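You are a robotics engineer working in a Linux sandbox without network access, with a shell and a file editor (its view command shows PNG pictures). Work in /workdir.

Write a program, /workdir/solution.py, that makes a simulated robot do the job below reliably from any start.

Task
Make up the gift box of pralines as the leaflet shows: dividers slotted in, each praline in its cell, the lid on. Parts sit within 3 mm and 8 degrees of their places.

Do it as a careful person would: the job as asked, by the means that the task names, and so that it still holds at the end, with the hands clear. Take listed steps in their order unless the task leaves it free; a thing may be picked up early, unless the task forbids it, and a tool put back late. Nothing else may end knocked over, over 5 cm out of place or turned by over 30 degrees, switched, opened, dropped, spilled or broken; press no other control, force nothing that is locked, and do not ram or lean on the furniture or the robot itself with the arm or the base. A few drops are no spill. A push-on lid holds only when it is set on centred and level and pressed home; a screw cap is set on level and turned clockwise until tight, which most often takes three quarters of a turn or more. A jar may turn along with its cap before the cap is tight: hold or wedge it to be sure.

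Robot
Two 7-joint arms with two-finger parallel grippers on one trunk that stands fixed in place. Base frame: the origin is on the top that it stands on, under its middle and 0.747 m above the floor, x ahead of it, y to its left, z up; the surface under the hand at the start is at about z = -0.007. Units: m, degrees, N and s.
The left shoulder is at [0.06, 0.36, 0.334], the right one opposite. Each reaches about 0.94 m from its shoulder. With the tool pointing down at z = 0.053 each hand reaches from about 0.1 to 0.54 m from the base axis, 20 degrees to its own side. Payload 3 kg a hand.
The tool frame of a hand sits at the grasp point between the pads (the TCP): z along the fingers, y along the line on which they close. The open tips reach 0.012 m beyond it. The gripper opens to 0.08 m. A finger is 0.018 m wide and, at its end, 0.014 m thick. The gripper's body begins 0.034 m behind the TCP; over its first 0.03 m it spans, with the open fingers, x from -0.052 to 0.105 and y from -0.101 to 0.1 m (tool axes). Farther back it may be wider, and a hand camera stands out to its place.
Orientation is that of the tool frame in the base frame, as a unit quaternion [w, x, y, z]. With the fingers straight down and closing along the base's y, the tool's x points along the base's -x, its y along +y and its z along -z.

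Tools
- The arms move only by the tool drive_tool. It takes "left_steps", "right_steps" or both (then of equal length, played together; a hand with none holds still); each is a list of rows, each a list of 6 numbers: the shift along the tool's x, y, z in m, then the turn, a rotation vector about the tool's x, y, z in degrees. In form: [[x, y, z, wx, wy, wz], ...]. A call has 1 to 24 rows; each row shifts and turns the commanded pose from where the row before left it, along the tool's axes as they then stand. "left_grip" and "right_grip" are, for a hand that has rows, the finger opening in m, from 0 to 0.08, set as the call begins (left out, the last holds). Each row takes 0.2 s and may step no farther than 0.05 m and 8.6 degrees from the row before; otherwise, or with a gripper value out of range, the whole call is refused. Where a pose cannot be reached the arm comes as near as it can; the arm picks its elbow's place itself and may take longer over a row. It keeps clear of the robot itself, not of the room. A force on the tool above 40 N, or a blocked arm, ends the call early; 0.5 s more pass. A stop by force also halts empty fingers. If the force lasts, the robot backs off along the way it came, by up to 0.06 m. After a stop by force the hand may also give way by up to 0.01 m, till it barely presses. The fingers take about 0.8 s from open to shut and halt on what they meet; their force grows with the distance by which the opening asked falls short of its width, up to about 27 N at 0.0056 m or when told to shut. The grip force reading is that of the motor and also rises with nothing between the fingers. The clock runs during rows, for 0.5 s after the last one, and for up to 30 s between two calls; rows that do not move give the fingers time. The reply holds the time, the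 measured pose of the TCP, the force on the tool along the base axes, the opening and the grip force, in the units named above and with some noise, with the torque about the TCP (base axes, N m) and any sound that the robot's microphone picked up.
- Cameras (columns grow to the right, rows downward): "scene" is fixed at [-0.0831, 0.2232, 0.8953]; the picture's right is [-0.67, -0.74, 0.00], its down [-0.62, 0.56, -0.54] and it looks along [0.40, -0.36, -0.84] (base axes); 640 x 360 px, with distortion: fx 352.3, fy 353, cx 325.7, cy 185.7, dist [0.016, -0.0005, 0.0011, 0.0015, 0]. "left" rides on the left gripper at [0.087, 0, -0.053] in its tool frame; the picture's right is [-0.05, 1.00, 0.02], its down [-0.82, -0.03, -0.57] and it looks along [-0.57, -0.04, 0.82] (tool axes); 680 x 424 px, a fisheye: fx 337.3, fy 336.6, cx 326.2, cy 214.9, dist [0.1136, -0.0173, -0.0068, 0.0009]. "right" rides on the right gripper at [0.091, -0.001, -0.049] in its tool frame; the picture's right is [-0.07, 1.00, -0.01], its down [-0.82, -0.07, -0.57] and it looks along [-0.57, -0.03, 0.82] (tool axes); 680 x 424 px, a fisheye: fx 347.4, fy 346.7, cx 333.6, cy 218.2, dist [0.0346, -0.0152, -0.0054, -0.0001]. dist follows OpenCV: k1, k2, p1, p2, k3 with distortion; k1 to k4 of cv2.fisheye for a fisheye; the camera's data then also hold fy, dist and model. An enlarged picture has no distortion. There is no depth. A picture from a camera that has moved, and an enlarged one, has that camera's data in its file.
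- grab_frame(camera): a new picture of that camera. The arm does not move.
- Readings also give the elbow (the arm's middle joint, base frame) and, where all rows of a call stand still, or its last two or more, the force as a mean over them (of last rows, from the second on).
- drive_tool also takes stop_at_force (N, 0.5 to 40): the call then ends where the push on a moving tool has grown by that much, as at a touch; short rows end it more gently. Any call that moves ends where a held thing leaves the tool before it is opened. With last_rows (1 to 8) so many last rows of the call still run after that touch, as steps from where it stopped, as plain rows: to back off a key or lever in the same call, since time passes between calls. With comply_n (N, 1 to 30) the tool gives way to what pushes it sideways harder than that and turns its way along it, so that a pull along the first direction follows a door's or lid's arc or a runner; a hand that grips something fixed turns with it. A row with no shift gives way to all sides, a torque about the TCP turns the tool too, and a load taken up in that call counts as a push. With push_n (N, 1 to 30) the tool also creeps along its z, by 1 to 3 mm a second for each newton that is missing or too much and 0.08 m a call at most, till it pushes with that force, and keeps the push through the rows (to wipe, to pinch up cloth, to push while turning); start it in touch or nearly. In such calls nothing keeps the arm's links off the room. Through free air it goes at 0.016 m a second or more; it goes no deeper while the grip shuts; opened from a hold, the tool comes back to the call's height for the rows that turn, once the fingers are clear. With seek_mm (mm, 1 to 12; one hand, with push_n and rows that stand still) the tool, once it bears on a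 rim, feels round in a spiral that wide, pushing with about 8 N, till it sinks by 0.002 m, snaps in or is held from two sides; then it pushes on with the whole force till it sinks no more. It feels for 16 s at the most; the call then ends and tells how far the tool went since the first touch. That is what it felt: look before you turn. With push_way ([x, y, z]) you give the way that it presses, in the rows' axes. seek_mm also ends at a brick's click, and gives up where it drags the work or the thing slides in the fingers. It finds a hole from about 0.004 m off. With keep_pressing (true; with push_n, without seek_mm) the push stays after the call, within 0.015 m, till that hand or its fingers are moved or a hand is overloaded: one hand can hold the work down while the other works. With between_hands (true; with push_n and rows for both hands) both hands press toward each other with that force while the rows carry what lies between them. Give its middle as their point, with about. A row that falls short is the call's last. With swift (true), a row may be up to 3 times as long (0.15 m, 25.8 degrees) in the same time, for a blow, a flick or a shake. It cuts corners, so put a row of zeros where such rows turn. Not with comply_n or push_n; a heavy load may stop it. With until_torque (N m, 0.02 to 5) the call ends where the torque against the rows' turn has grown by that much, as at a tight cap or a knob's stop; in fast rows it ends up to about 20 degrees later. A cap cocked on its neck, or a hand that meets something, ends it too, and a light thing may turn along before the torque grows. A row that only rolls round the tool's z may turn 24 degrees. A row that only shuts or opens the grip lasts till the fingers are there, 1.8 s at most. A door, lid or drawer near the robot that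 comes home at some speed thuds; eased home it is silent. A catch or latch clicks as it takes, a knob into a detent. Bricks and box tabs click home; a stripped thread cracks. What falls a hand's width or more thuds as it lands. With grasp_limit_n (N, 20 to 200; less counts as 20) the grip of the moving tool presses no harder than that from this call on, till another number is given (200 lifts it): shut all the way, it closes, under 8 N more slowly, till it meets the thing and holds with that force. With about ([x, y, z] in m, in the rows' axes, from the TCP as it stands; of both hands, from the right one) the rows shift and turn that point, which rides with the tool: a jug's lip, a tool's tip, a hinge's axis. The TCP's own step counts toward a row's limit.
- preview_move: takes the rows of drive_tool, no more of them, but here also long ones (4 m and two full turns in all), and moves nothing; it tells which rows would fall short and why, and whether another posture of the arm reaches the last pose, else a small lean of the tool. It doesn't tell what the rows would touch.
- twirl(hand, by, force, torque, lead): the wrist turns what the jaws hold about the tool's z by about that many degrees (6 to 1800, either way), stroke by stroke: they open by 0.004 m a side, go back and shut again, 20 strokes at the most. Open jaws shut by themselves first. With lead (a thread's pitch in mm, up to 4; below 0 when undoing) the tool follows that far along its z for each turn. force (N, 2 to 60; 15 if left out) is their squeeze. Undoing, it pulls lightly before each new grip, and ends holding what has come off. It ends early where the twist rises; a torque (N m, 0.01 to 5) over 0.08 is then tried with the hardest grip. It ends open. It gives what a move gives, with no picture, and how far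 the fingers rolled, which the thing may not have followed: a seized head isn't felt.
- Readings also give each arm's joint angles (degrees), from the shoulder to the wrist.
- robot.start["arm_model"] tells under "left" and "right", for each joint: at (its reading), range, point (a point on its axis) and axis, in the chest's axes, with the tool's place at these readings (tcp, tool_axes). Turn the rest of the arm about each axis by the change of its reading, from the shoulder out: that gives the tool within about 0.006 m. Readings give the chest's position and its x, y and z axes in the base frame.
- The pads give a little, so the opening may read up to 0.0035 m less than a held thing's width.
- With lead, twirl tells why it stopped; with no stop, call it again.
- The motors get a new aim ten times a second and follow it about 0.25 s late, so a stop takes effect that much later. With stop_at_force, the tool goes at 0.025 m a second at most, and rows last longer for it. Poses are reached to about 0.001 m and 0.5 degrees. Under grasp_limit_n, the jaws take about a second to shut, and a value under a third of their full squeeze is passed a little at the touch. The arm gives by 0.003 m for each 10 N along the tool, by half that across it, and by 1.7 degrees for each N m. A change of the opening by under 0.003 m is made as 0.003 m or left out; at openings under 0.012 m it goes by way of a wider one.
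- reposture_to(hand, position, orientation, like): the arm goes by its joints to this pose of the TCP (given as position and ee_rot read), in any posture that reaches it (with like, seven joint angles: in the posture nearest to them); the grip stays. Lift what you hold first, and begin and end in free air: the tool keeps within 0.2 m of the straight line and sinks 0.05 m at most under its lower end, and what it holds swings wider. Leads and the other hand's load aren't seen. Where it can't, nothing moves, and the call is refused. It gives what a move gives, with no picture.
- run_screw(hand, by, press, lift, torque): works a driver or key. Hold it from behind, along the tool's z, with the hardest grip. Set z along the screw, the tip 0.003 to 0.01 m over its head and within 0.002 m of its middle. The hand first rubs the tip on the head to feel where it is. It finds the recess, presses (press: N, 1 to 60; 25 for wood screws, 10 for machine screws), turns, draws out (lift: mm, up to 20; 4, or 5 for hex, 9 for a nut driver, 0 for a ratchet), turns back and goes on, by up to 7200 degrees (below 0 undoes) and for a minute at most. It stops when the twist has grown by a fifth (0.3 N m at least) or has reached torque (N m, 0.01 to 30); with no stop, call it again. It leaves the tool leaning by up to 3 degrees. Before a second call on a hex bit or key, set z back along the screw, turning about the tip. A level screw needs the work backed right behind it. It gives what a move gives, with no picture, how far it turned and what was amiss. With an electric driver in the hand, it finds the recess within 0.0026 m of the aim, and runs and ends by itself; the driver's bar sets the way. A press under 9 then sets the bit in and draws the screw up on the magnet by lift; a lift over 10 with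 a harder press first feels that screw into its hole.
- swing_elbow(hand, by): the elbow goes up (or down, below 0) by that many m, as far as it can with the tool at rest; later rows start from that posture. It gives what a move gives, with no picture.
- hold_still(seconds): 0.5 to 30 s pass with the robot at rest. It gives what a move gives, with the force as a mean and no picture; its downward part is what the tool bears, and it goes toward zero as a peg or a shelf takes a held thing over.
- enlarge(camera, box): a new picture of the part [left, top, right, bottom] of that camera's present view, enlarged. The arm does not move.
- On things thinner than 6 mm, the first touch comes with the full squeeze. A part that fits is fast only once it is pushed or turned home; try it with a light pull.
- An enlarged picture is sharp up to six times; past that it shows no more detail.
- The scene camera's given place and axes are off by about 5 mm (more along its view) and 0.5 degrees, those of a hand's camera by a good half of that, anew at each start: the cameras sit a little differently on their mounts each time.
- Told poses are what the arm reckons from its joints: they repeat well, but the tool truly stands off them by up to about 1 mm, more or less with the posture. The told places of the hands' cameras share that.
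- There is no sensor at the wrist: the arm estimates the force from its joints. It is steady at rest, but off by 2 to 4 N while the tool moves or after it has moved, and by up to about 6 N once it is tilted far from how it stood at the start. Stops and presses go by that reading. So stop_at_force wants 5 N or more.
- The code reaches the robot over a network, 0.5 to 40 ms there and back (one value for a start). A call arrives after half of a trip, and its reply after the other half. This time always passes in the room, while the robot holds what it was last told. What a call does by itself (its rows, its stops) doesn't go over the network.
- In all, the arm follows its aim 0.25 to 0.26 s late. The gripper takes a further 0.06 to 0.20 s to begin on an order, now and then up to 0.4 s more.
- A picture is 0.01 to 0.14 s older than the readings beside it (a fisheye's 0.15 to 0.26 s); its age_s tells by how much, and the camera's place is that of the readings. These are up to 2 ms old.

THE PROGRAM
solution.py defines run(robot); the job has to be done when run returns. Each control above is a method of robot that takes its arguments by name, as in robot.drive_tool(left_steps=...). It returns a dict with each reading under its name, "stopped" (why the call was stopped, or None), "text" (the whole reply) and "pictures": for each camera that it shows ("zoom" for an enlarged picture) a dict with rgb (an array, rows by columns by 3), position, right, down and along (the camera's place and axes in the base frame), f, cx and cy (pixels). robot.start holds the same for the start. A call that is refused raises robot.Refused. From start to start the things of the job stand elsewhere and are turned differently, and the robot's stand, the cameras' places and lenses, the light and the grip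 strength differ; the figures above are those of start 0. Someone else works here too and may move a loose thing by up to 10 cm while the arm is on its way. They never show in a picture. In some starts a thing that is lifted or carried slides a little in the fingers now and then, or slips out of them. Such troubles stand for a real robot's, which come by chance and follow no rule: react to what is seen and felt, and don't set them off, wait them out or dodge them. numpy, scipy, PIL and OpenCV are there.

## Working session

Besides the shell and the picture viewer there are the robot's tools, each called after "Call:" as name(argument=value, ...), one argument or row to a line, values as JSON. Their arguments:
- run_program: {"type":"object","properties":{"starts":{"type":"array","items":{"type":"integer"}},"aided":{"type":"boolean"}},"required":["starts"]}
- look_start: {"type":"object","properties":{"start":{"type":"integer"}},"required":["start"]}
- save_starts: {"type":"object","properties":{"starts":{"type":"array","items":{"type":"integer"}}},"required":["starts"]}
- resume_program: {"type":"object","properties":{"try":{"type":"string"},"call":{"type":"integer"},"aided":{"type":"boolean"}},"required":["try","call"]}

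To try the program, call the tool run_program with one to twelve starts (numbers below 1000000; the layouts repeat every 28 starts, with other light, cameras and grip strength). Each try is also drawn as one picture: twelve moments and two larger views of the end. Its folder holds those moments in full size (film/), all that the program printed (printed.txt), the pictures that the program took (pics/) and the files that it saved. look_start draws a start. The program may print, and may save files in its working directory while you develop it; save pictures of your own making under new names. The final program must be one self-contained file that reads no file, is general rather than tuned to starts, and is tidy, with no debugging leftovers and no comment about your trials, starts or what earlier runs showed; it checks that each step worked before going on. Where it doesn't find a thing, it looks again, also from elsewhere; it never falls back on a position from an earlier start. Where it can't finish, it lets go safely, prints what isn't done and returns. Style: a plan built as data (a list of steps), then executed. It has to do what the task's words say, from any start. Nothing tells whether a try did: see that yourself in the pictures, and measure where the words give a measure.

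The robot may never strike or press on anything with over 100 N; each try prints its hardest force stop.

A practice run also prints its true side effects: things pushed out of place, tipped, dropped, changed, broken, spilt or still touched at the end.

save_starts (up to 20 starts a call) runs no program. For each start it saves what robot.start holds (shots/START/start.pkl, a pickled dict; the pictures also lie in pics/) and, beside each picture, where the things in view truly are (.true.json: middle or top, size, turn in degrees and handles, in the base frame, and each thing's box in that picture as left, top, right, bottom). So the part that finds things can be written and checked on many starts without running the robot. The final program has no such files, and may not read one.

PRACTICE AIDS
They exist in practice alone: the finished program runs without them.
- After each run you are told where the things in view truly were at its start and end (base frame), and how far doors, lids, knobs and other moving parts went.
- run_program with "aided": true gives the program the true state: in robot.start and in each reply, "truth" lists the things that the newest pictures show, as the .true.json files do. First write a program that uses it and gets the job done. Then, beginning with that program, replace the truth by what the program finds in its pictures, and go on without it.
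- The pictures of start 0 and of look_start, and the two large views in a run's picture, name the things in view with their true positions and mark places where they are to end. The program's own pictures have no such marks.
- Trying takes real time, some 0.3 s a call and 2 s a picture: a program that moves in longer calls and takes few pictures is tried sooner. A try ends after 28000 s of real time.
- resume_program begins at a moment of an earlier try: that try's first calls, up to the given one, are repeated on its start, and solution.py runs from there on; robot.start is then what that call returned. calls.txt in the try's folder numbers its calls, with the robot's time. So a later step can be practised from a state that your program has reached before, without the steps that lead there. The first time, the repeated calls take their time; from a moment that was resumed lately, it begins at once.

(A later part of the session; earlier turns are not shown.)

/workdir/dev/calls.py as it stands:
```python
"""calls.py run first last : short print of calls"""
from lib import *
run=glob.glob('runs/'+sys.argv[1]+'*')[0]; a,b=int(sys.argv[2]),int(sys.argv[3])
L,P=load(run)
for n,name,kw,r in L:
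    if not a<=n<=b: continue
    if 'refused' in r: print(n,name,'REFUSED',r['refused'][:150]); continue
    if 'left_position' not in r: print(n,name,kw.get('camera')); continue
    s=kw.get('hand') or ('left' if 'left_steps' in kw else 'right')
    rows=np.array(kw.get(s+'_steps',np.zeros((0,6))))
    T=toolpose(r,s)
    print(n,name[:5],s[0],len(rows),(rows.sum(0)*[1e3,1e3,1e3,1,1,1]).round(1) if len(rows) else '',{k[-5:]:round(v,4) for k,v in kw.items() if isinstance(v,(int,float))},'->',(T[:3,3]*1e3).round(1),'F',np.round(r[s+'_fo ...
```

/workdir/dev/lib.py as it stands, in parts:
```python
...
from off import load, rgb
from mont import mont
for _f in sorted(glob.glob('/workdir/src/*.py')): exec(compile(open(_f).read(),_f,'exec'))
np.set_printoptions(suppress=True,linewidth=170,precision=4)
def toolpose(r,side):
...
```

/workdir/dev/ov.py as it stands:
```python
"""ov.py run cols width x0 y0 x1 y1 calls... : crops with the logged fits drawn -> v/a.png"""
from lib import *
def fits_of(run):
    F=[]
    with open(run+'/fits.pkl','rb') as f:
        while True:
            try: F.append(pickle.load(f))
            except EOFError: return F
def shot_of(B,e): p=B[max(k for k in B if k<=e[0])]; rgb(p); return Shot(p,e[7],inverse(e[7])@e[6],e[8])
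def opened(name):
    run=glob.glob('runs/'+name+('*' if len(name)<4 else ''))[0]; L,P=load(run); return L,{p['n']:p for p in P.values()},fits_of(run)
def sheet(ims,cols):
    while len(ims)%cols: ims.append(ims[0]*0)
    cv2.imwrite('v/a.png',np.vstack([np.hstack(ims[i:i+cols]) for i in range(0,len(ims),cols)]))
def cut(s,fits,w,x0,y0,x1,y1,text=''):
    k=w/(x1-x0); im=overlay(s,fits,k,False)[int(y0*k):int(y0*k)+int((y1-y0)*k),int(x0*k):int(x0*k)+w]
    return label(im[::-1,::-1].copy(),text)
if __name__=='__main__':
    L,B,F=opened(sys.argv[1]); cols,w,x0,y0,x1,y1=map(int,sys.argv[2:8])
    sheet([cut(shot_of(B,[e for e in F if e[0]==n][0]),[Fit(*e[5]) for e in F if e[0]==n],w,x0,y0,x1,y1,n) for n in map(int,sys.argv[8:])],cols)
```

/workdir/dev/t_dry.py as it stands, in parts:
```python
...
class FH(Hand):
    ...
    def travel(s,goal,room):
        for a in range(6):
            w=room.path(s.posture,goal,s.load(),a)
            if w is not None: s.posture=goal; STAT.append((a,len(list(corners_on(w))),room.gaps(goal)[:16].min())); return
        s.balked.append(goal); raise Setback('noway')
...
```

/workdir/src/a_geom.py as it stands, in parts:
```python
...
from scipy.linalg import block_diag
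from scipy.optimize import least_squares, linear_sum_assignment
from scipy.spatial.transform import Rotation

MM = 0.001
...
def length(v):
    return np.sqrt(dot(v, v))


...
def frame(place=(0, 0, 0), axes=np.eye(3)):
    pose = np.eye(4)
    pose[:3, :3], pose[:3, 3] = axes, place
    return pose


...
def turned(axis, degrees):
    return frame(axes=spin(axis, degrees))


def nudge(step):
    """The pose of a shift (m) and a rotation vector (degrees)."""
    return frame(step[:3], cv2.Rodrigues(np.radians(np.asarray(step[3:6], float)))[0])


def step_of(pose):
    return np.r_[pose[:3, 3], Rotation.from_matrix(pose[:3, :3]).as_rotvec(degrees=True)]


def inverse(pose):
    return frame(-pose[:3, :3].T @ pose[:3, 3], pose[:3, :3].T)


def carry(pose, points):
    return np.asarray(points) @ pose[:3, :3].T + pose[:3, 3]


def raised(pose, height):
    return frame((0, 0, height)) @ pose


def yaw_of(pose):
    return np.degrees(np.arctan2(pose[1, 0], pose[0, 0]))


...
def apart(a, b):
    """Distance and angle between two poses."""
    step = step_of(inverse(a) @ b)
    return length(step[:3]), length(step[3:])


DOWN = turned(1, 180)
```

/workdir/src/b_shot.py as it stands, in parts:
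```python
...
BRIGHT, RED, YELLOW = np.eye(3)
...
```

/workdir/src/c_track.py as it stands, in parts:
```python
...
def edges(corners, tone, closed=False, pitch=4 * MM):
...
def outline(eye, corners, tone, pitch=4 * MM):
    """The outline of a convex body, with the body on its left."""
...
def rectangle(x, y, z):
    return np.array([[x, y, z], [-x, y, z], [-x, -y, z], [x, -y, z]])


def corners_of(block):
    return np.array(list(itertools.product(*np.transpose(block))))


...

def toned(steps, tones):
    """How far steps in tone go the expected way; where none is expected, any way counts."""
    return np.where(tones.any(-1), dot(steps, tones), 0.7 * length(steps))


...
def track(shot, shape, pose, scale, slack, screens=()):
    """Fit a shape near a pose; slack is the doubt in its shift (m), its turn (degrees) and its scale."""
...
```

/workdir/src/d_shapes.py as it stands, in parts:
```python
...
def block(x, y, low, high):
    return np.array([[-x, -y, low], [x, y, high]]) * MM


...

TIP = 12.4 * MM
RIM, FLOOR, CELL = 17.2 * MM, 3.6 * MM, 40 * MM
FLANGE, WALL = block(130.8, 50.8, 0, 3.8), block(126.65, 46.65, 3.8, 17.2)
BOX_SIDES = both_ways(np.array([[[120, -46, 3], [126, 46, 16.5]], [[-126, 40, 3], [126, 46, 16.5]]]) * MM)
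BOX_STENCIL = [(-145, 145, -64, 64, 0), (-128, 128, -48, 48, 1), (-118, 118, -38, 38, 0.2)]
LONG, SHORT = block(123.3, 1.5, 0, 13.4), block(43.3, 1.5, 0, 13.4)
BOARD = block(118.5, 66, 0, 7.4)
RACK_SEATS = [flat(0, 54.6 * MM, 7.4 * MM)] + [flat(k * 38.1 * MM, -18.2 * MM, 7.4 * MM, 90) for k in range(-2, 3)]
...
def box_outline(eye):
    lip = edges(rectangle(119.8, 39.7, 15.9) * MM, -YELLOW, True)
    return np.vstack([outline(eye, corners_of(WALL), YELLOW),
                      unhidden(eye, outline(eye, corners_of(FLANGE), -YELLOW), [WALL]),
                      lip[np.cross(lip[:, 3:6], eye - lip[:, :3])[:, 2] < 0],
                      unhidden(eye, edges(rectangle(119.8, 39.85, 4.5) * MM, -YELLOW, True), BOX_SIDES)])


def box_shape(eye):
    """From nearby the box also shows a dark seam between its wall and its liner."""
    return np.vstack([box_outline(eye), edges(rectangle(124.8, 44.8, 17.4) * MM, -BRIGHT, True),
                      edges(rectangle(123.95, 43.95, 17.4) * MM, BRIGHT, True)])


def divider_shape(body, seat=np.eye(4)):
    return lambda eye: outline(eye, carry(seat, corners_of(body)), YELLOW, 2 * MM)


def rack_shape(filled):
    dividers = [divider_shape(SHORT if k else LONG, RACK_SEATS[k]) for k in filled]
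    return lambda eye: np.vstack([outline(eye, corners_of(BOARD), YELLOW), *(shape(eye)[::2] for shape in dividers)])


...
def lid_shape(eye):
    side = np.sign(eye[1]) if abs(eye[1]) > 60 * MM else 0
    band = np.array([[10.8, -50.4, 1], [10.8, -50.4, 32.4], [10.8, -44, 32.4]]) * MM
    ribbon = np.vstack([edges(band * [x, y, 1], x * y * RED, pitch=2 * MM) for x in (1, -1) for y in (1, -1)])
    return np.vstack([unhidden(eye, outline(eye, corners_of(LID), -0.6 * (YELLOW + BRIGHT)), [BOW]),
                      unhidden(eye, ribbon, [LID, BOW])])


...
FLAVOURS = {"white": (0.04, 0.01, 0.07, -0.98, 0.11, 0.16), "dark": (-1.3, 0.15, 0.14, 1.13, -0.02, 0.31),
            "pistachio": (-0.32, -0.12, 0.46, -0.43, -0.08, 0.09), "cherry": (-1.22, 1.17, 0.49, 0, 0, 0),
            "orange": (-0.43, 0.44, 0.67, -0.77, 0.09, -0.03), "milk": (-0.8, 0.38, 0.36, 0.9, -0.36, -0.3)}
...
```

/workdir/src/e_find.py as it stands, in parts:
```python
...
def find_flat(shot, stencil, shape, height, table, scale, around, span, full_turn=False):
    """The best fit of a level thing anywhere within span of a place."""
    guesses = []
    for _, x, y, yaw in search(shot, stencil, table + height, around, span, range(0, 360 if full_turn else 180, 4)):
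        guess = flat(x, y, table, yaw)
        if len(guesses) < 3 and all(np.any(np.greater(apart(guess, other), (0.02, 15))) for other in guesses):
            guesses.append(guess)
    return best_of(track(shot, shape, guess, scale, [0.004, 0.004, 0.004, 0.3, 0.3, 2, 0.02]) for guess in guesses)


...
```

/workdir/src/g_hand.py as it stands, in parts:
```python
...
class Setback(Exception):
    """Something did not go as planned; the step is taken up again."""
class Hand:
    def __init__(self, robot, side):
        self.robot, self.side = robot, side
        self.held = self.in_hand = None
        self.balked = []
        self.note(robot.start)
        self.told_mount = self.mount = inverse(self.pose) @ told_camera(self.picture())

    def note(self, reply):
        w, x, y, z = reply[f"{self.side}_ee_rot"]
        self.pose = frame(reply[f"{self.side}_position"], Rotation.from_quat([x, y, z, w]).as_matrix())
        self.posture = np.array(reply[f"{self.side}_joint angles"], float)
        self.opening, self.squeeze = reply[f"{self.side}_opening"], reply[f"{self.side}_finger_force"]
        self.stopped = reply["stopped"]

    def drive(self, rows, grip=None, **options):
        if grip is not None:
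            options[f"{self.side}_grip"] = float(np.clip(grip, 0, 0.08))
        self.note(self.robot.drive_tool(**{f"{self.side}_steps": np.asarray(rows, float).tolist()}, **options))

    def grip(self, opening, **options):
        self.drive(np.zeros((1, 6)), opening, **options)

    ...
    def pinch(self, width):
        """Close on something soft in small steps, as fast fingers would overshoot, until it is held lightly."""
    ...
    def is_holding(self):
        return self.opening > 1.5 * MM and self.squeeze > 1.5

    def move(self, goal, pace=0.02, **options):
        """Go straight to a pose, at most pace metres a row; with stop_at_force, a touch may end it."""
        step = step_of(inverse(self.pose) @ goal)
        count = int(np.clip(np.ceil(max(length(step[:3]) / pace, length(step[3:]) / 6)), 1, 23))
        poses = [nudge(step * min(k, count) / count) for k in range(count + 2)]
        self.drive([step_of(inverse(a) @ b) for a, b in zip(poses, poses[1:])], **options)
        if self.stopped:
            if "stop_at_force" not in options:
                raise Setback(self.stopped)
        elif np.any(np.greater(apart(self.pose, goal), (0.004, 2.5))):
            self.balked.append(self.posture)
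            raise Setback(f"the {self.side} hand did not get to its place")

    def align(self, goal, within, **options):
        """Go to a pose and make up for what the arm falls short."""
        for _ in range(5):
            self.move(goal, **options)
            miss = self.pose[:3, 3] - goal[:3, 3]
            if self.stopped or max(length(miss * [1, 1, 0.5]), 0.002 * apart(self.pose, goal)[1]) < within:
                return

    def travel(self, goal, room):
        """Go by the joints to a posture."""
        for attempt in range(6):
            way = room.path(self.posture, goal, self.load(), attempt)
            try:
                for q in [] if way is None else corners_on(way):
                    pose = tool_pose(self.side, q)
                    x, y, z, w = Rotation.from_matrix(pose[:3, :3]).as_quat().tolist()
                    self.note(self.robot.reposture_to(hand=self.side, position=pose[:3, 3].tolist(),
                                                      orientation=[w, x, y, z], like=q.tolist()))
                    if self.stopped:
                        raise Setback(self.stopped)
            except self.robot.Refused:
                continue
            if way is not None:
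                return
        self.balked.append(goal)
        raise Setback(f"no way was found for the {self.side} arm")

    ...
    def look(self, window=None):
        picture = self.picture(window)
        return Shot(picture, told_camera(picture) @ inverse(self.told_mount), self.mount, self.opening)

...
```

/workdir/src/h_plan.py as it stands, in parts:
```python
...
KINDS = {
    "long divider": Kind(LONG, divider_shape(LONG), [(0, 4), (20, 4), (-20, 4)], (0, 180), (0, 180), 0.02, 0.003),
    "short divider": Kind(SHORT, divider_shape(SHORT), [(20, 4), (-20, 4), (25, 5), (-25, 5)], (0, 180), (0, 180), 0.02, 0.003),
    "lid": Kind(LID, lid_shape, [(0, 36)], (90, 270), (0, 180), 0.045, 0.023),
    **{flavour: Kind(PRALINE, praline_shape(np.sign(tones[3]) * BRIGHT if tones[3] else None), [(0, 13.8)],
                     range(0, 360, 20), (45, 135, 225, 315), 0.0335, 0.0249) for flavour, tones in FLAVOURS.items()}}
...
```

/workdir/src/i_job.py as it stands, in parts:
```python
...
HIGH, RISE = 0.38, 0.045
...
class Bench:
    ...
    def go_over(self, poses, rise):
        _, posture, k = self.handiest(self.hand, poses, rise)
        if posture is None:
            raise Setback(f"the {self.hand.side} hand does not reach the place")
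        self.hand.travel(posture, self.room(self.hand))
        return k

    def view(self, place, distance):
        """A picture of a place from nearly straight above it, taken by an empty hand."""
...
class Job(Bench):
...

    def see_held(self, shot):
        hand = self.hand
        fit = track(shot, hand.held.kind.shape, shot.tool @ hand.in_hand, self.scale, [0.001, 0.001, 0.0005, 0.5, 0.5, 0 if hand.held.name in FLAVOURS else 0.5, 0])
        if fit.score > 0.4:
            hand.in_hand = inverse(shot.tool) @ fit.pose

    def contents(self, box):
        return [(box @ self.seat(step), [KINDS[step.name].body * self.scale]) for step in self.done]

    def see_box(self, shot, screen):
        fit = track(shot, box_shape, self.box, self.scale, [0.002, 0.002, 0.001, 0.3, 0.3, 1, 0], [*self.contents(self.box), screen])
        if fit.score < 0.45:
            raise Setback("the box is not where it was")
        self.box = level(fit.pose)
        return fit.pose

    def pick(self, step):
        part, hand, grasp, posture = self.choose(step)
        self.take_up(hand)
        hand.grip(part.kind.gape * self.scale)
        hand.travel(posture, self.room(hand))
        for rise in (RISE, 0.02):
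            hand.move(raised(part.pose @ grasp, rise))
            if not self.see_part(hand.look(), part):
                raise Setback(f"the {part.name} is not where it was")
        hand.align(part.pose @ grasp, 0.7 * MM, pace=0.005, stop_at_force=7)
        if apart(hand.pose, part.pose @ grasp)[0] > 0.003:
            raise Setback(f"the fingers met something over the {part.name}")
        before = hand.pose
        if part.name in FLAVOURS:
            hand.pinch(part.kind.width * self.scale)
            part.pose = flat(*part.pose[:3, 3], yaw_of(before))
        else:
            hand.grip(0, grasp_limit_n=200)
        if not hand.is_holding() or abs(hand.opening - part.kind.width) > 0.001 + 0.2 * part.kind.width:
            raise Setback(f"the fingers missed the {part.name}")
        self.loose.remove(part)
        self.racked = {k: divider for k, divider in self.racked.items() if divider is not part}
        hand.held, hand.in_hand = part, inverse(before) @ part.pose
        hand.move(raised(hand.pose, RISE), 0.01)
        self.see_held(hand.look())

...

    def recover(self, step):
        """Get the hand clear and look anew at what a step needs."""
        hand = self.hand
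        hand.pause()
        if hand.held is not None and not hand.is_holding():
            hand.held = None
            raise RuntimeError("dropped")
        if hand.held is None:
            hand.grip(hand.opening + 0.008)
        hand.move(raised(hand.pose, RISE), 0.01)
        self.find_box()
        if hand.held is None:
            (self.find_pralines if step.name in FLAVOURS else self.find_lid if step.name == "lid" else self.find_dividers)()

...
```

```bash
cd /workdir; grep -n "place\|!!\|see_held\|see_box" runs/017_start27/dbg.txt | cut -c1-150 | head -40; python dev/calls.py 019 0 30 | head -c 2500
```

```text
22:   #68 see_held p [451.9 362.3  47.5] yaw -90.80 tilt [-0.97 -0.24] s 1.0199 score 0.75 share 0.36 doubt [1.   0.08 0.49 0.34 0.49 0.09]
23:#69 place long divider cpu 15
24:   #72 see_held p [298.4 106.6  44.1] yaw 171.83 tilt [-0.15  0.97] s 1.0199 score 0.71 share 0.37 doubt [1.   0.08 0.49 0.33 0.49 0.1 ]
25:   #72 see_box p [298.4 108.9  -6.3] yaw 171.63 tilt [-0.14 -0.01] s 1.0199 score 0.92 share 0.50 doubt [2.   0.05 0.1  0.28 0.12 0.06]
26:   #74 see_held p [298.1 109.3  16.8] yaw 171.37 tilt [0.09 0.57] s 1.0199 score 0.70 share 0.37 doubt [1.   0.09 0.49 0.32 0.49 0.11]
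27:   #74 see_box p [298.4 108.8  -6.3] yaw 171.84 tilt [ 0.22 -0.04] s 1.0199 score 0.93 share 0.38 doubt [2.   0.08 0.08 0.29 0.11 0.06]
28:   #83 see_box p [298.2 109.1  -6.2] yaw 171.73 tilt [ 0.16 -0.04] s 1.0199 score 0.92 share 0.49 doubt [0.8  0.05 0.1  0.28 0.12 0.06]
35:   #98 see_held p [379.5 362.8  47.1] yaw -0.31 tilt [-0.02  0.55] s 1.0199 score 0.75 share 0.60 doubt [0.34 0.12 0.49 0.38 0.49 0.19]
36:#99 place short divider cpu 15
37:   #102 see_held p [378.7  98.4  42.1] yaw -98.58 tilt [0.99 0.18] s 1.0199 score 0.66 share 0.60 doubt [0.34 0.12 0.49 0.38 0.49 0.21]
38:   #102 see_box p [298.3 108.2  -6.2] yaw 171.78 tilt [-0.14 -0.27] s 1.0199 score 0.87 share 0.69 doubt [0.14 0.13 0.21 0.16 0.11 0.06]
39:   #104 see_held p [378.9  97.6  17.5] yaw -98.40 tilt [ 0.45 -0.66] s 1.0199 score 0.77 share 0.61 doubt [0.36 0.11 0.46 0.37 0.47 0.19]
40:   #104 see_box p [298.6 108.6  -6.2] yaw 171.81 tilt [-0.16 -0.31] s 1.0199 score 0.87 share 0.56 doubt [0.15 0.12 0.17 0.13 0.11 0.07]
41:!! #110 place: the short divider did not go down into its place
42:PRINT #110 short divider: the short divider did not go down into its place
48:#128 place short divider cpu 17
49:   #131 see_held p [378.9  96.6  43.3] yaw -97.58 tilt [0.34 0.08] s 1.0199 score 0.58 share 0.59 doubt [0.35 0.13 0.49 0.41 0.49 0.23]
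50:   #131 see_box p [298.7 108.7  -6.5] yaw 171.89 tilt [-0.08 -0.32] s 1.0199 score 0.87 share 0.70 doubt [0.14 0.12 0.21 0.16 0.11 0.06]
51:   #133 see_held p [379.1  98.   16.9] yaw -97.85 tilt [ 0.9  -0.06] s 1.0199 score 0.69 share 0.59 doubt [0.4  0.11 0.49 0.39 0.49 0.2 ]
52:   #133 see_box p [298.6 108.5  -6.6] yaw 171.94 tilt [-0.14 -0.31] s 1.0199 score 0.87 share 0.56 doubt [0.15 0.12 0.18 0.13 0.11 0.07]
53:   #142 see_box p [298.  110.2  -6.5] yaw 172.24 tilt [-0.07 -0.2 ] s 1.0199 score 0.86 share 0.69 doubt [0.14 0.12 0.21 0.16 0.11 0.07]
60:   #156 see_held p [379.4 440.2  46.4] yaw -0.68 tilt [0.03 0.56] s 1.0199 score 0.78 share 0.60 doubt [0.34 0.12 0.48 0.37 0.49 0.19]
61:#157 place short divider cpu 18
62:   #160 see_held p [338.4 103.8  42. ] yaw -97.96 tilt [0.9  0.09] s 1.0199 score 0.62 share 0.61 doubt [0.34 0.12 0.44 0.39 0.45 0.2 ]
63:   #160 see_box p [298.3 110.   -6.4] yaw 172.21 tilt [-0.11 -0.34] s 1.0199 score 0.86 share 0.83 doubt [0.22 0.09 0.15 0.13 0.09 0.05]
64:   #162 see_held p [338.6 104.3  17.2] yaw -97.93 tilt [ 0.64 -0.51] s 1.0199 score 0.71 share 0.61 doubt [0.37 0.11 0.44 0.38 0.45 0.2 ]
65:   #162 see_box p [298.4 110.1  -6.6] yaw 172.27 tilt [-0.12 -0.38] s 1.0199 score 0.87 share 0.68 doubt [0.25 0.1  0.15 0.12 0.08 0.05]
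66:!! #168 place: the short divider did not go down into its place
67:PRINT #168 short divider: the short divider did not go down into its place
73:#186 place short divider cpu 19
74:   #191 see_held p [338.  104.3  43.7] yaw -97.18 tilt [ 0.41 -0.23] s 1.0199 score 0.57 share 0.61 doubt [0.35 0.13 0.46 0.4  0.47 0.22]
75:   #191 see_box p [298.1 109.8  -6.2] yaw 172.24 tilt [-0.05 -0.31] s 1.0199 score 0.87 share 0.82 doubt [0.23 0.09 0.16 0.14 0.09 0.05]
76:   #193 see_held p [338.6 104.   17.4] yaw -97.47 tilt [ 0.39 -0.56] s 1.0199 score 0.63 share 0.59 doubt [0.37 0.12 0.49 0.39 0.49 0.21]
77:   #193 see_box p [298.3 109.6  -6.5] yaw 172.25 tilt [-0.05 -0.34] s 1.0199 score 0.87 share 0.68 doubt [0.26 0.1  0.15 0.12 0.08 0.05]
78:!! #199 place: the short divider did not go down into its place
79:PRINT #199 short divider: the short divider did not go down into its place
85:#215 place short divider cpu 21
86:   #219 see_held p [339.2 103.8  44. ] yaw -97.40 tilt [ 0.52 -0.36] s 1.0199 score 0.56 share 0.59 doubt [0.36 0.14 0.49 0.4  0.49 0.23]
87:   #219 see_box p [298.7 110.   -6.4] yaw 172.26 tilt [ 0.06 -0.34] s 1.0199 score 0.86 share 0.81 doubt [0.23 0.09 0.17 0.14 0.09 0.05]
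88:   #221 see_held p [338.7 105.   17.2] yaw -97.75 tilt [0.41 0.01] s 1.0199 score 0.65 share 0.59 doubt [0.4  0.12 0.49 0.39 0.49 0.21]
0 start r 0  {} -> [ 397.5 -595.7  360.4] F [-2.  2.  1.] o 0.0799 stopped in row 8 (left hand): the force on the tool changed  
1 drive l 4 [ 0.  0. -6.  0.  0.  0.] {} -> [375.6  79.3  20.8] F [-0.  1. -1.] o 0.0027  
2 grab_frame left
3 drive l 4 [4. 0. 0. 0. 0. 0.] {} -> [376.1  83.   21.1] F [-1.  0. -1.] o 0.0027  
4 grab_frame left
5 drive l 4 [-8.  0.  0.  0.  0.  0.] {} -> [374.3  75.4  20.8] F [0. 1. 0.] o 0.0027  
6 grab_frame left
7 drive l 4 [4. 0. 0. 0. 0. 0.] {} -> [375.   78.5  20.5] F [0. 2. 0.] o 0.0027  
8 grab_frame left
9 drive l 4 [0. 3. 0. 0. 0. 0.] {} -> [377.6  78.9  20.7] F [-1.  0. -1.] o 0.0027  
10 grab_frame left
11 drive l 4 [ 0. -6.  0.  0.  0.  0.] {} -> [372.   79.   20.9] F [ 1. -0. -0.] o 0.0027  
12 grab_frame left
13 drive l 4 [0. 3. 0. 0. 0. 0.] {} -> [374.8  79.1  20.7] F [0. 0. 0.] o 0.0027  
14 grab_frame left
```

```bash
cd /workdir; python dev/ov.py 017 2 680 0 0 680 424 72 104 142 162
```

```text
(no output)
```

View /workdir/v/a.png

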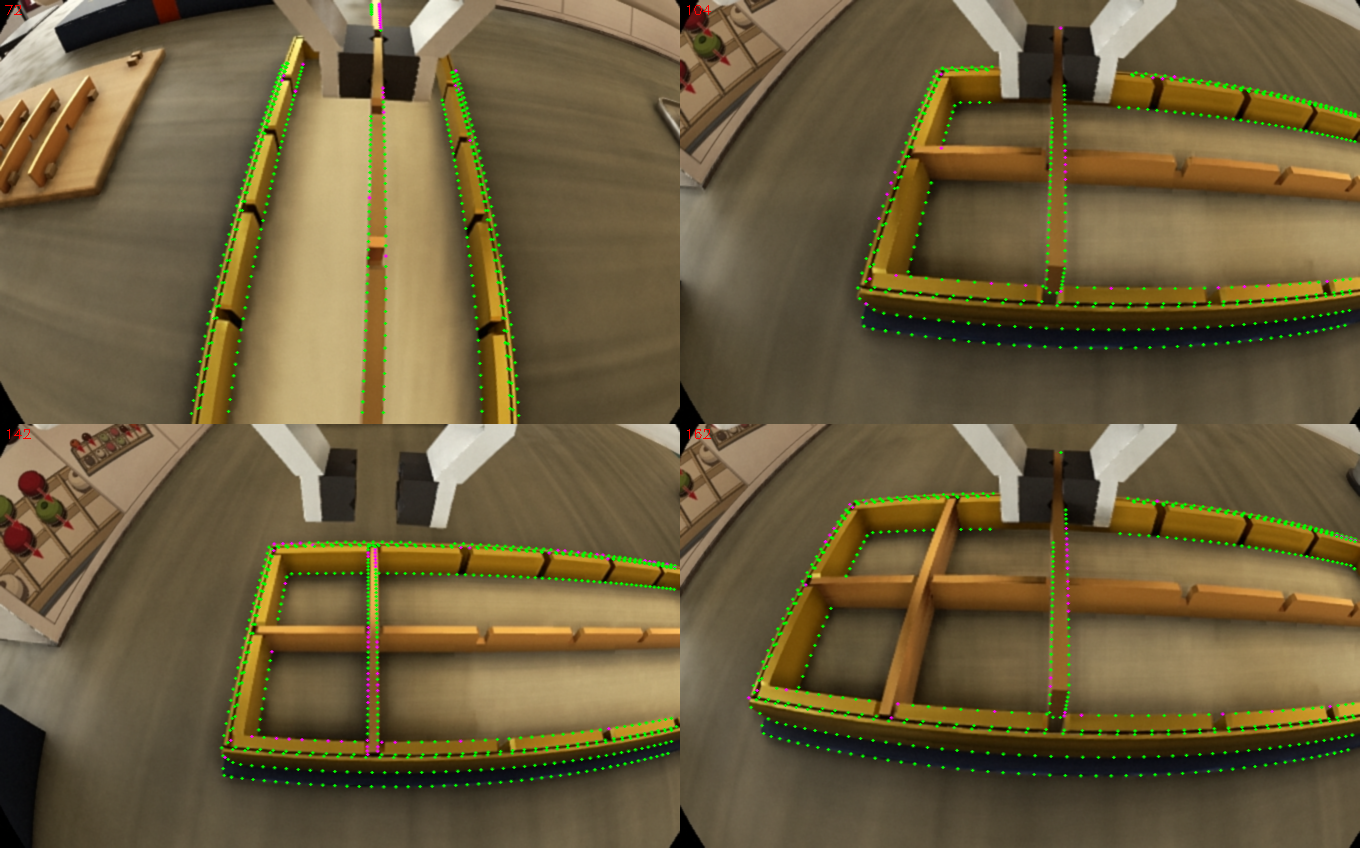

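```bash
cd /workdir; cat > dev/t_a.py <<'E'
from ov import *
L,B,F=opened('017')
ims=[]
for n in (68,98,102,104,133,162):
    e=[e for e in F if e[0]==n][0]
    ims.append(cut(shot_of(B,e),[],220,268,100,342,424,n))
sheet(ims,6)
E
python dev/t_a.py
```

```text
(no output)
```

View /workdir/v/a.png

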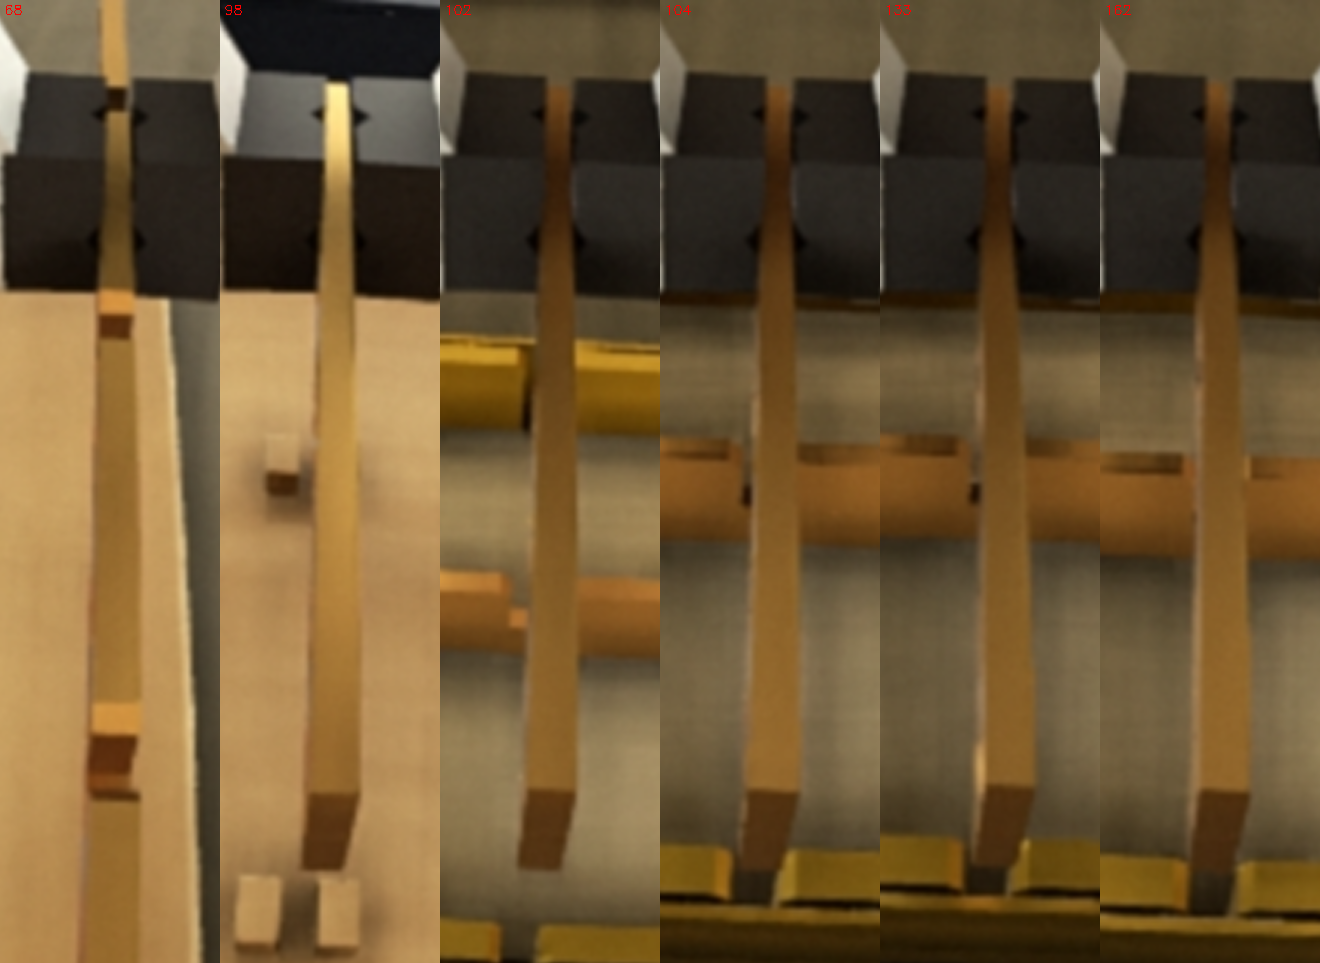

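```bash
cd /workdir
python - <<'E'
import re
def sub(path, old, new, n=1):
    s=open(path).read(); assert s.count(old)>=1,(path,old); open(path,'w').write(s.replace(old,new) if n==0 else s.replace(old,new,n))
sub('src/c_track.py','''def toned(steps''','''def moved(shape, pose):
    """A shape that lies at a pose in another frame."""
    def pieces_at(eye):
        pieces = shape(carry(inverse(pose), eye))
        return np.hstack([carry(pose, pieces[:, :3]), pieces[:, 3:6] @ pose[:3, :3].T, pieces[:, 6:]])
    return pieces_at


def toned(steps''')
sub('src/d_shapes.py','TIP = 12.4 * MM\n','')
sub('src/d_shapes.py','block(130.8, 50.8, 0, 3.8), block(126.65, 46.65, 3.8, 17.2)','block(130.6, 50.7, 0, 3.5), block(126.5, 46.6, 3.5, 16.7)')
sub('src/d_shapes.py','rectangle(119.8, 39.7, 15.9)','rectangle(119.9, 40, 16.7)')
sub('src/d_shapes.py','rectangle(119.8, 39.85, 4.5)','rectangle(119.65, 39.75, 4.2)')
sub('src/d_shapes.py','rectangle(124.8, 44.8, 17.4)','rectangle(124.55, 44.6, 17.2)')
sub('src/d_shapes.py','rectangle(123.95, 43.95, 17.4)','rectangle(123.7, 43.7, 16.85)')
sub('src/d_shapes.py','block(123.3, 1.5, 0, 13.4), block(43.3, 1.5, 0, 13.4)','block(123.15, 1.5, 0, 13.3), block(43.25, 1.5, 0, 13.3)')
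sub('src/d_shapes.py','''def divider_shape(body, seat=np.eye(4)):
    return lambda eye: outline(eye, carry(seat, corners_of(body)), YELLOW, 2 * MM)
''','''def divider_shape(body):
    """Its outline and, from beyond an end, the edge between its top and that darker end."""
    def shape(eye):
        end = edges(body[1] * [[1, 0.8, 1], [1, -0.8, 1]], -BRIGHT, pitch=0.4 * MM)
        ends = [end * [side, side, 1, side, side, 1, 1, 1, 1] for side in (1, -1) if side * eye[0] > body[1, 0] + 4 * MM]
        return np.vstack([outline(eye, corners_of(body), YELLOW, 2 * MM), *ends])
    return shape
''')
sub('src/d_shapes.py','divider_shape(SHORT if k else LONG, RACK_SEATS[k])','moved(divider_shape(SHORT if k else LONG), RACK_SEATS[k])')
sub('src/d_shapes.py','    side = np.sign(eye[1]) if abs(eye[1]) > 60 * MM else 0\n','')

sub('src/g_hand.py','self.held = self.in_hand = None','self.held = self.grasp = self.in_hand = None')
sub('src/g_hand.py','''        self.note(robot.start)
''','''        self.note(robot.start)
        self.aim = self.pose
''')
s=open('src/g_hand.py').read()
a=s.index('    def move(self'); b=s.index('    def travel(self')
s=s[:a]+'''    def arrive(self, goal):
        """Rows go on from the commanded pose, which is known better than the measured one unless the arm fell short."""
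        self.aim = self.pose if self.stopped or differ(self.pose, goal, 1.3 * MM, 0.7) else goal

    def move(self, *goals, pace=0.02, **options):
        """Go straight through poses, at most pace metres a row; with stop_at_force, a touch may end it."""
        poses = [self.aim]
        for start, goal in zip((self.aim, *goals), goals):
            step = step_of(inverse(start) @ goal)
            count = int(np.ceil(max(length(step[:3]), length(step[3:]) / 300, pace) / pace))
            poses += [start @ nudge(step * (k + 1) / count) for k in range(count)]
        rows = [step_of(inverse(a) @ b) for a, b in zip(poses, poses[1:] + poses[-1:])]
        for some in np.array_split(rows, -(-len(rows) // 24)):
            self.drive(some, **options)
            if self.stopped:
                break
        self.arrive(goals[-1])
        if self.stopped:
            if "stop_at_force" not in options:
                raise Setback(self.stopped)
        elif differ(self.pose, goals[-1], 0.004, 2.5):
            self.balked.append(self.posture)
            raise Setback(f"the {self.side} hand did not get to its place")

'''+s[b:]
s=s.replace('''like=q.tolist()))
''','''like=q.tolist()))
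                    self.arrive(pose)
''')
open('src/g_hand.py','w').write(s)
sub('src/a_geom.py','''DOWN = turned''','''def differ(a, b, distance, angle):
    return np.greater(apart(a, b), (distance, angle)).any()


DOWN = turned''')
sub('src/a_geom.py','from scipy.optimize import least_squares, linear_sum_assignment\n','')
sub('dev/lib.py','from mont import mont\n','from mont import mont\nfrom scipy.optimize import least_squares\n')
sub('src/e_find.py','np.any(np.greater(apart(guess, other), (0.02, 15)))','differ(guess, other, 0.02, 15)')
sub('src/h_plan.py','[(0, 4), (20, 4), (-20, 4)]','[(-60, 4), (-95, 4), (20, 4)]')
sub('src/h_plan.py','[(20, 4), (-20, 4), (25, 5), (-25, 5)]','[(18, 4), (25, 5), (-18, 4), (-25, 5)]')
s=open('src/i_job.py').read()
a=s.index('    def see_held'); b=s.index('    def contents')
s=s[:a]+'''    def see_held(self, shot):
        """Measure how the part lies in the hand; it can only have slid along the pads."""
        hand = self.hand
        shape = moved(hand.held.kind.shape, frame(inverse(hand.grasp)[:3, 3] / self.scale, hand.grasp[:3, :3].T))
        slide = nudge(step_of(hand.in_hand @ hand.grasp) * ALONG_PADS)
        fit = track(shot, shape, shot.tool @ slide, self.scale, [0.001, 0.0004, 0.0007, 0.1, 1, 0.3, 0])
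        hand.in_hand = (inverse(shot.tool) @ fit.pose if fit.score > 0.4 else slide) @ inverse(hand.grasp)

'''+s[b:]
s=s.replace('LEANS = ','ALONG_PADS = np.array([1, 0, 1, 0, 1, 0])\nLEANS = ')
a=s.index('        hand.align(part.pose @ grasp'); b=s.index('    def recover')
s=s[:a]+'''        hand.move(part.pose @ grasp, pace=0.005, stop_at_force=7)
        if apart(hand.pose, part.pose @ grasp)[0] > 0.003:
            raise Setback(f"the fingers met something over the {part.name}")
        if part.name in FLAVOURS:
            hand.pinch(part.kind.width * self.scale)
        else:
            hand.grip(0, grasp_limit_n=200)
        if not hand.is_holding() or abs(hand.opening - part.kind.width) > 0.001 + 0.2 * part.kind.width:
            raise Setback(f"the fingers missed the {part.name}")
        self.loose.remove(part)
        self.racked = {k: divider for k, divider in self.racked.items() if divider is not part}
        hand.held, hand.grasp = part, turned(2, part.kind.turns[0] + 180 - yaw_of(grasp)) @ grasp
        hand.in_hand = inverse(hand.pose) @ part.pose @ grasp @ inverse(hand.grasp)
        hand.move(raised(hand.aim, RISE), pace=0.01)
        self.see_held(hand.look())

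    def way_in(self, part):
        """A part's poses in its seat's frame as it goes in. A divider's near end goes in first, up to the wall."""
        rim = (RIM - FLOOR) * self.scale
        if "divider" not in part.name:
            return [frame((0, 0, rim + 0.006)), frame((0, 0, -0.001 * (part.name == "lid")))]
        heel = frame((part.body[0, 0], 0, 0))
        return [frame((shift * MM, 0, height)) @ heel @ turned(1, -lean) @ inverse(heel) for shift, height, lean in (
            (2, rim + 0.005, 5), (2, rim - 0.003, 5), (-1, rim - 0.003, 5), (-1, rim - 0.004, 0), (-0.5, -0.001, 0))]

    def place(self, step):
        hand, part = self.hand, self.hand.held
        seats = [self.seat(step) @ turned(2, turn) for turn in part.kind.seat_turns]
        seat = seats[self.go_over([self.box @ seat @ inverse(hand.in_hand) for seat in seats], RISE)]
        box, way = self.box, self.way_in(part)
        for pose in (frame((0, 0, RISE)), way[0]):
            hand.move(box @ seat @ pose @ inverse(hand.in_hand), pace=0.01)
            shot = hand.look()
            self.see_held(shot)
            box = self.see_box(shot, (shot.tool @ hand.in_hand, [part.body]))
        hand.move(*(box @ seat @ pose @ inverse(hand.in_hand) for pose in way), pace=0.002, stop_at_force=7)
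        if not hand.is_holding():
            raise Setback(f"the {part.name} slipped out")
        if (inverse(box @ seat) @ hand.pose @ hand.in_hand)[2, 3] > 0.004:
            raise Setback(f"the {part.name} did not go down into its place")
        hand.grip(hand.opening + 0.01)
        hand.held = None
        hand.move(raised(hand.aim, RISE), pace=0.01)
        self.verify(step, seat)
        self.done.append(step)

    def verify(self, step, seat):
        kind = KINDS[step.name]
        shot = self.hand.look() if step.name in FLAVOURS else self.view(carry(self.box @ seat, (0, 0.08, 0)), 0.22)
        box = self.box if step.name == "lid" else self.see_box(shot, (self.box @ seat, [kind.body * self.scale]))
        track(shot, kind.shape, box @ seat, self.scale, [0.001, 0.001, 0.001, 0.5, 0.5, 0.5, 0], self.contents(box) + [(box, BOX_SIDES * self.scale)] * (step.name != "lid"))

'''+s[b:]
s=s.replace('hand.move(raised(hand.pose, RISE), 0.01)','hand.move(raised(hand.aim, RISE), pace=0.01)')
open('src/i_job.py','w').write(s)
E
sh mk.sh; cat dev/t_dry.py | head -60; python dev/replay.py 017_start27 | tail -3; tail -3 /tmp/replay/dbg.txt | cut -c1-200
```

```text
"""kinematic dry run of the whole plan on the 28 layouts"""
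from lib import *
import json
from multiprocessing import Pool
LY=pickle.load(open('dev/layouts.pkl','rb'))
def true_pralines(i):
    T,_=survey(i); out={}
    for t in T:
        if t['name'].endswith(' praline'): out[(t['name'].split()[0],round(t['centre'][0],2),round(t['centre'][1],2))]=t['centre']
    res=[]
    for k,c in out.items():
        if all(length(np.subtract(c,o[1]))>.01 for o in res): res.append((k[0],c))
    for r in sorted(LY[i]['pralines'],key=lambda r:-r[2]):
        c=r[4][:3,3]
        if len(res)<12 and all(length(np.subtract(c,o[1])[:2])>.02 for o in res) and min(length(np.subtract(c,o[1])[:2]) for o in res)<.08:
            res.append(([f for f in FLAVOURS if [n for n,_ in res].count(f)<2][0],c))
    return res
class FH(Hand):
    def __init__(s,side): s.side=side; s.held=s.in_hand=None; s.balked=[]; s.posture=REST.copy(); s.opening=.03
    def travel(s,goal,room):
        for a in range(6):
            w=room.path(s.posture,goal,s.load(),a)
            if w is not None: s.posture=goal; STAT.append((a,len(list(corners_on(w))),room.gaps(goal)[:16].min())); return
        s.balked.append(goal); raise Setback('noway')
def one(i):
    global STAT; STAT=[]; t0=time.process_time()
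    d=LY[i]; j=Job.__new__(Job); j.hands=[FH('left'),FH('right')]; j.hand=j.hands[1]; j.table,j.scale,j.box,j.rack=d['z'],d['scale'],d['box'],d['rack']; j.done=[]
    j.leaflet=Fit(d['leaflet'],1.08,1,1,None,None) if i!=13 else None
    j.loose=[Part('short divider' if k else 'long divider',j.rack@j.sized(RACK_SEATS[k]),j.scale) for k in range(6)]+[Part('lid',d['lid'],j.scale)]+[Part(n,flat(c[0],c[1],j.table+.004),j.scale) for n,c in true_pralines(i)]
    out=[]
    for step in make_plan():
        try:
            part,h,g,q=j.choose(step); j.take_up(h); h.travel(q,j.room(h)); j.loose.remove(part)
            if part.name in FLAVOURS: g=turned(2,-yaw_of(g))@g
            h.held,h.in_hand=part,inverse(g)
            j.go_over([j.box@j.seat(step)@turned(2,t)@g for t in part.kind.seat_turns],RISE); h.held=None; j.done.append(step)
            out.append(h.side[0]+('%d'%round(-np.degrees(np.arcsin(-g[2,0])))).replace('0','',int(abs(g[2,0])<.01)))
        except Setback as e: out.append('!'+str(e)[:8]); j.hand.held=None
    S=np.array(STAT)
    return '%2d %s | retry %d calls %d gap %.0f cpu %.0f'%(i,''.join(out),(S[:,0]>0).sum(),S[:,1].sum(),S[:,2].min()*1e3,time.process_time()-t0)
if __name__=='__main__':
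    for t in Pool(2).map(one,[int(a) for a in sys.argv[1:]] or range(28)): print(t)
diverged at call 60 of 263: drive_tool
#52 pick long divider cpu 12
#52 choose long divider cpu 12
    left [0.4508 0.3627 0.0032] lean -0 [-77.  26.  59. 151. -57.  27. -57.]
```

```bash
cd /workdir; python - <<'E'
s=open('dev/t_dry.py').read()
s=s.replace("            if part.name in FLAVOURS: g=turned(2,-yaw_of(g))@g\n","            g=turned(2,part.kind.turns[0]+180-yaw_of(g))@g\n")
s=s.replace("int(abs(g[2,0])<.01)))","int(abs(g[2,0])<.01))+('@%d'%round(g[0,3]*1e3/j.scale) if 'long' in part.name else ''))")
open('dev/t_dry.py','w').write(s)
E
time python dev/t_dry.py | cut -c1-110 | head -c 2800
```

```text
 0 l@-95ll12ll12l32r12r12r-10rrr32r12r22rl-18l-10r-10l | retry 0 calls 150 gap 11 cpu 25
 1 l@-95ll12l12l12l22ll22ll12r-10l12ll12r-10lr22ll | retry 1 calls 143 gap 19 cpu 23
 2 l-10@-61lll22l12l12llllll-18l-10l22ll12ll22l | retry 0 calls 108 gap 21 cpu 19
 3 r@-95rr22r12r22r22r12r12r-10r22r12r-10r12r12l-10rr22r22l | retry 1 calls 115 gap 8 cpu 29
 4 l@-95l22l22l22l22l22l-10l32ll22ll12ll22l-10l22l-10l22l | retry 0 calls 115 gap 11 cpu 26
 5 r@-60rrrr12r12r-18rl-10rrlr-10r-10rrrll | retry 4 calls 114 gap 6 cpu 18
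 6 r@-95r12rrr12r22r22r-10r12l22l22r12r22r32l32r12l-10l-10l | retry 4 calls 163 gap 19 cpu 37
 7 r@-60rrrrrr12rlrrr12r12r12rr32r12r22r | retry 0 calls 104 gap 22 cpu 15
 8 r@-95r22l32l22l22l22rr-10rlr-10rrr12r12r-10r-10r12r-10 | retry 0 calls 130 gap 11 cpu 24
 9 r@-60rrrrl22llllllll-18ll-10l-10l12l | retry 0 calls 96 gap 19 cpu 9
10 l@-95l22l22l12l12l22lrlr22l-18l22l-10l32l-10lll-18l | retry 0 calls 127 gap 22 cpu 27
11 r-10@-61ll12l22l22l12ll22lrrr12rr-10r12rrll | retry 1 calls 114 gap 17 cpu 22
12 r@-60rrrr12r12rlll-18llrl-10ll22l!no hand l | retry 3 calls 119 gap 19 cpu 13
13 r-10@-96l22l-18llll-10r-18l-10r32r-10r22l32l32l-18l-10l12l-18r | retry 0 calls 178 gap 8 cpu 38
14 r@-60r-18r-10l12l12l12l12l-10l-10l32rrrr12rlrr-10l12 | retry 0 calls 132 gap 16 cpu 20
15 l-10@-96ll22l-10l12l-10l12l12r-18lr-10r12rr-18ll22rr22l12 | retry 2 calls 161 gap 19 cpu 29
16 r@-60rr12r12r12r22r12rr22rr12r12rrrr-10rr22l | retry 0 calls 111 gap 20 cpu 19
17 r@-60rr12r12r-10r22rr12rlrr12rrrr22rrl | retry 2 calls 109 gap 18 cpu 14
18 r@-60rrr12r22r22ll12ll-10ll22l-10rl-10lr-10!no hand l | retry 3 calls 154 gap 9 cpu 24
19 r@-60rrrl32l42rr12lr22l12r32ll-10rr32rl-18l | retry 2 calls 143 gap 7 cpu 24
20 r@-60rr-18r-18r-18r32rl-18rr-10rr12rr-10l-10rrrl | retry 4 calls 145 gap 19 cpu 25
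21 r@-60rr12rr12r12r12l-10rr22r-10r12r22r32l12r22ll-18l | retry 1 calls 131 gap 6 cpu 26
22 r@-60r12l12lr-18r-18r32r12r32r22r12r32r22r12r12l32r-10r32l | retry 0 calls 146 gap 21 cpu 32
23 r@-95r12rrr12r22rrrr-10rrrrr12rlrr | retry 1 calls 79 gap 11 cpu 12
24 r@-60rrr12r12rrr22rr22r-10r22rr12r-10rr12rr | retry 0 calls 107 gap 22 cpu 24
25 r@-60rrr12r12l22lr12rr12rl-10rr12lrll-18l-10 | retry 6 calls 168 gap 18 cpu 22
26 r@-60rrrrr12rr22rr22r22l-18r12r32r12r22rr12r | retry 1 calls 108 gap 17 cpu 20
27 l@-60lllrl12rlr12r-10rr22l-10l22lr12l-10l22l | retry 3 calls 137 gap 22 cpu 21
real	5m47.093s
user	10m35.939s
sys	0m0.456s
```

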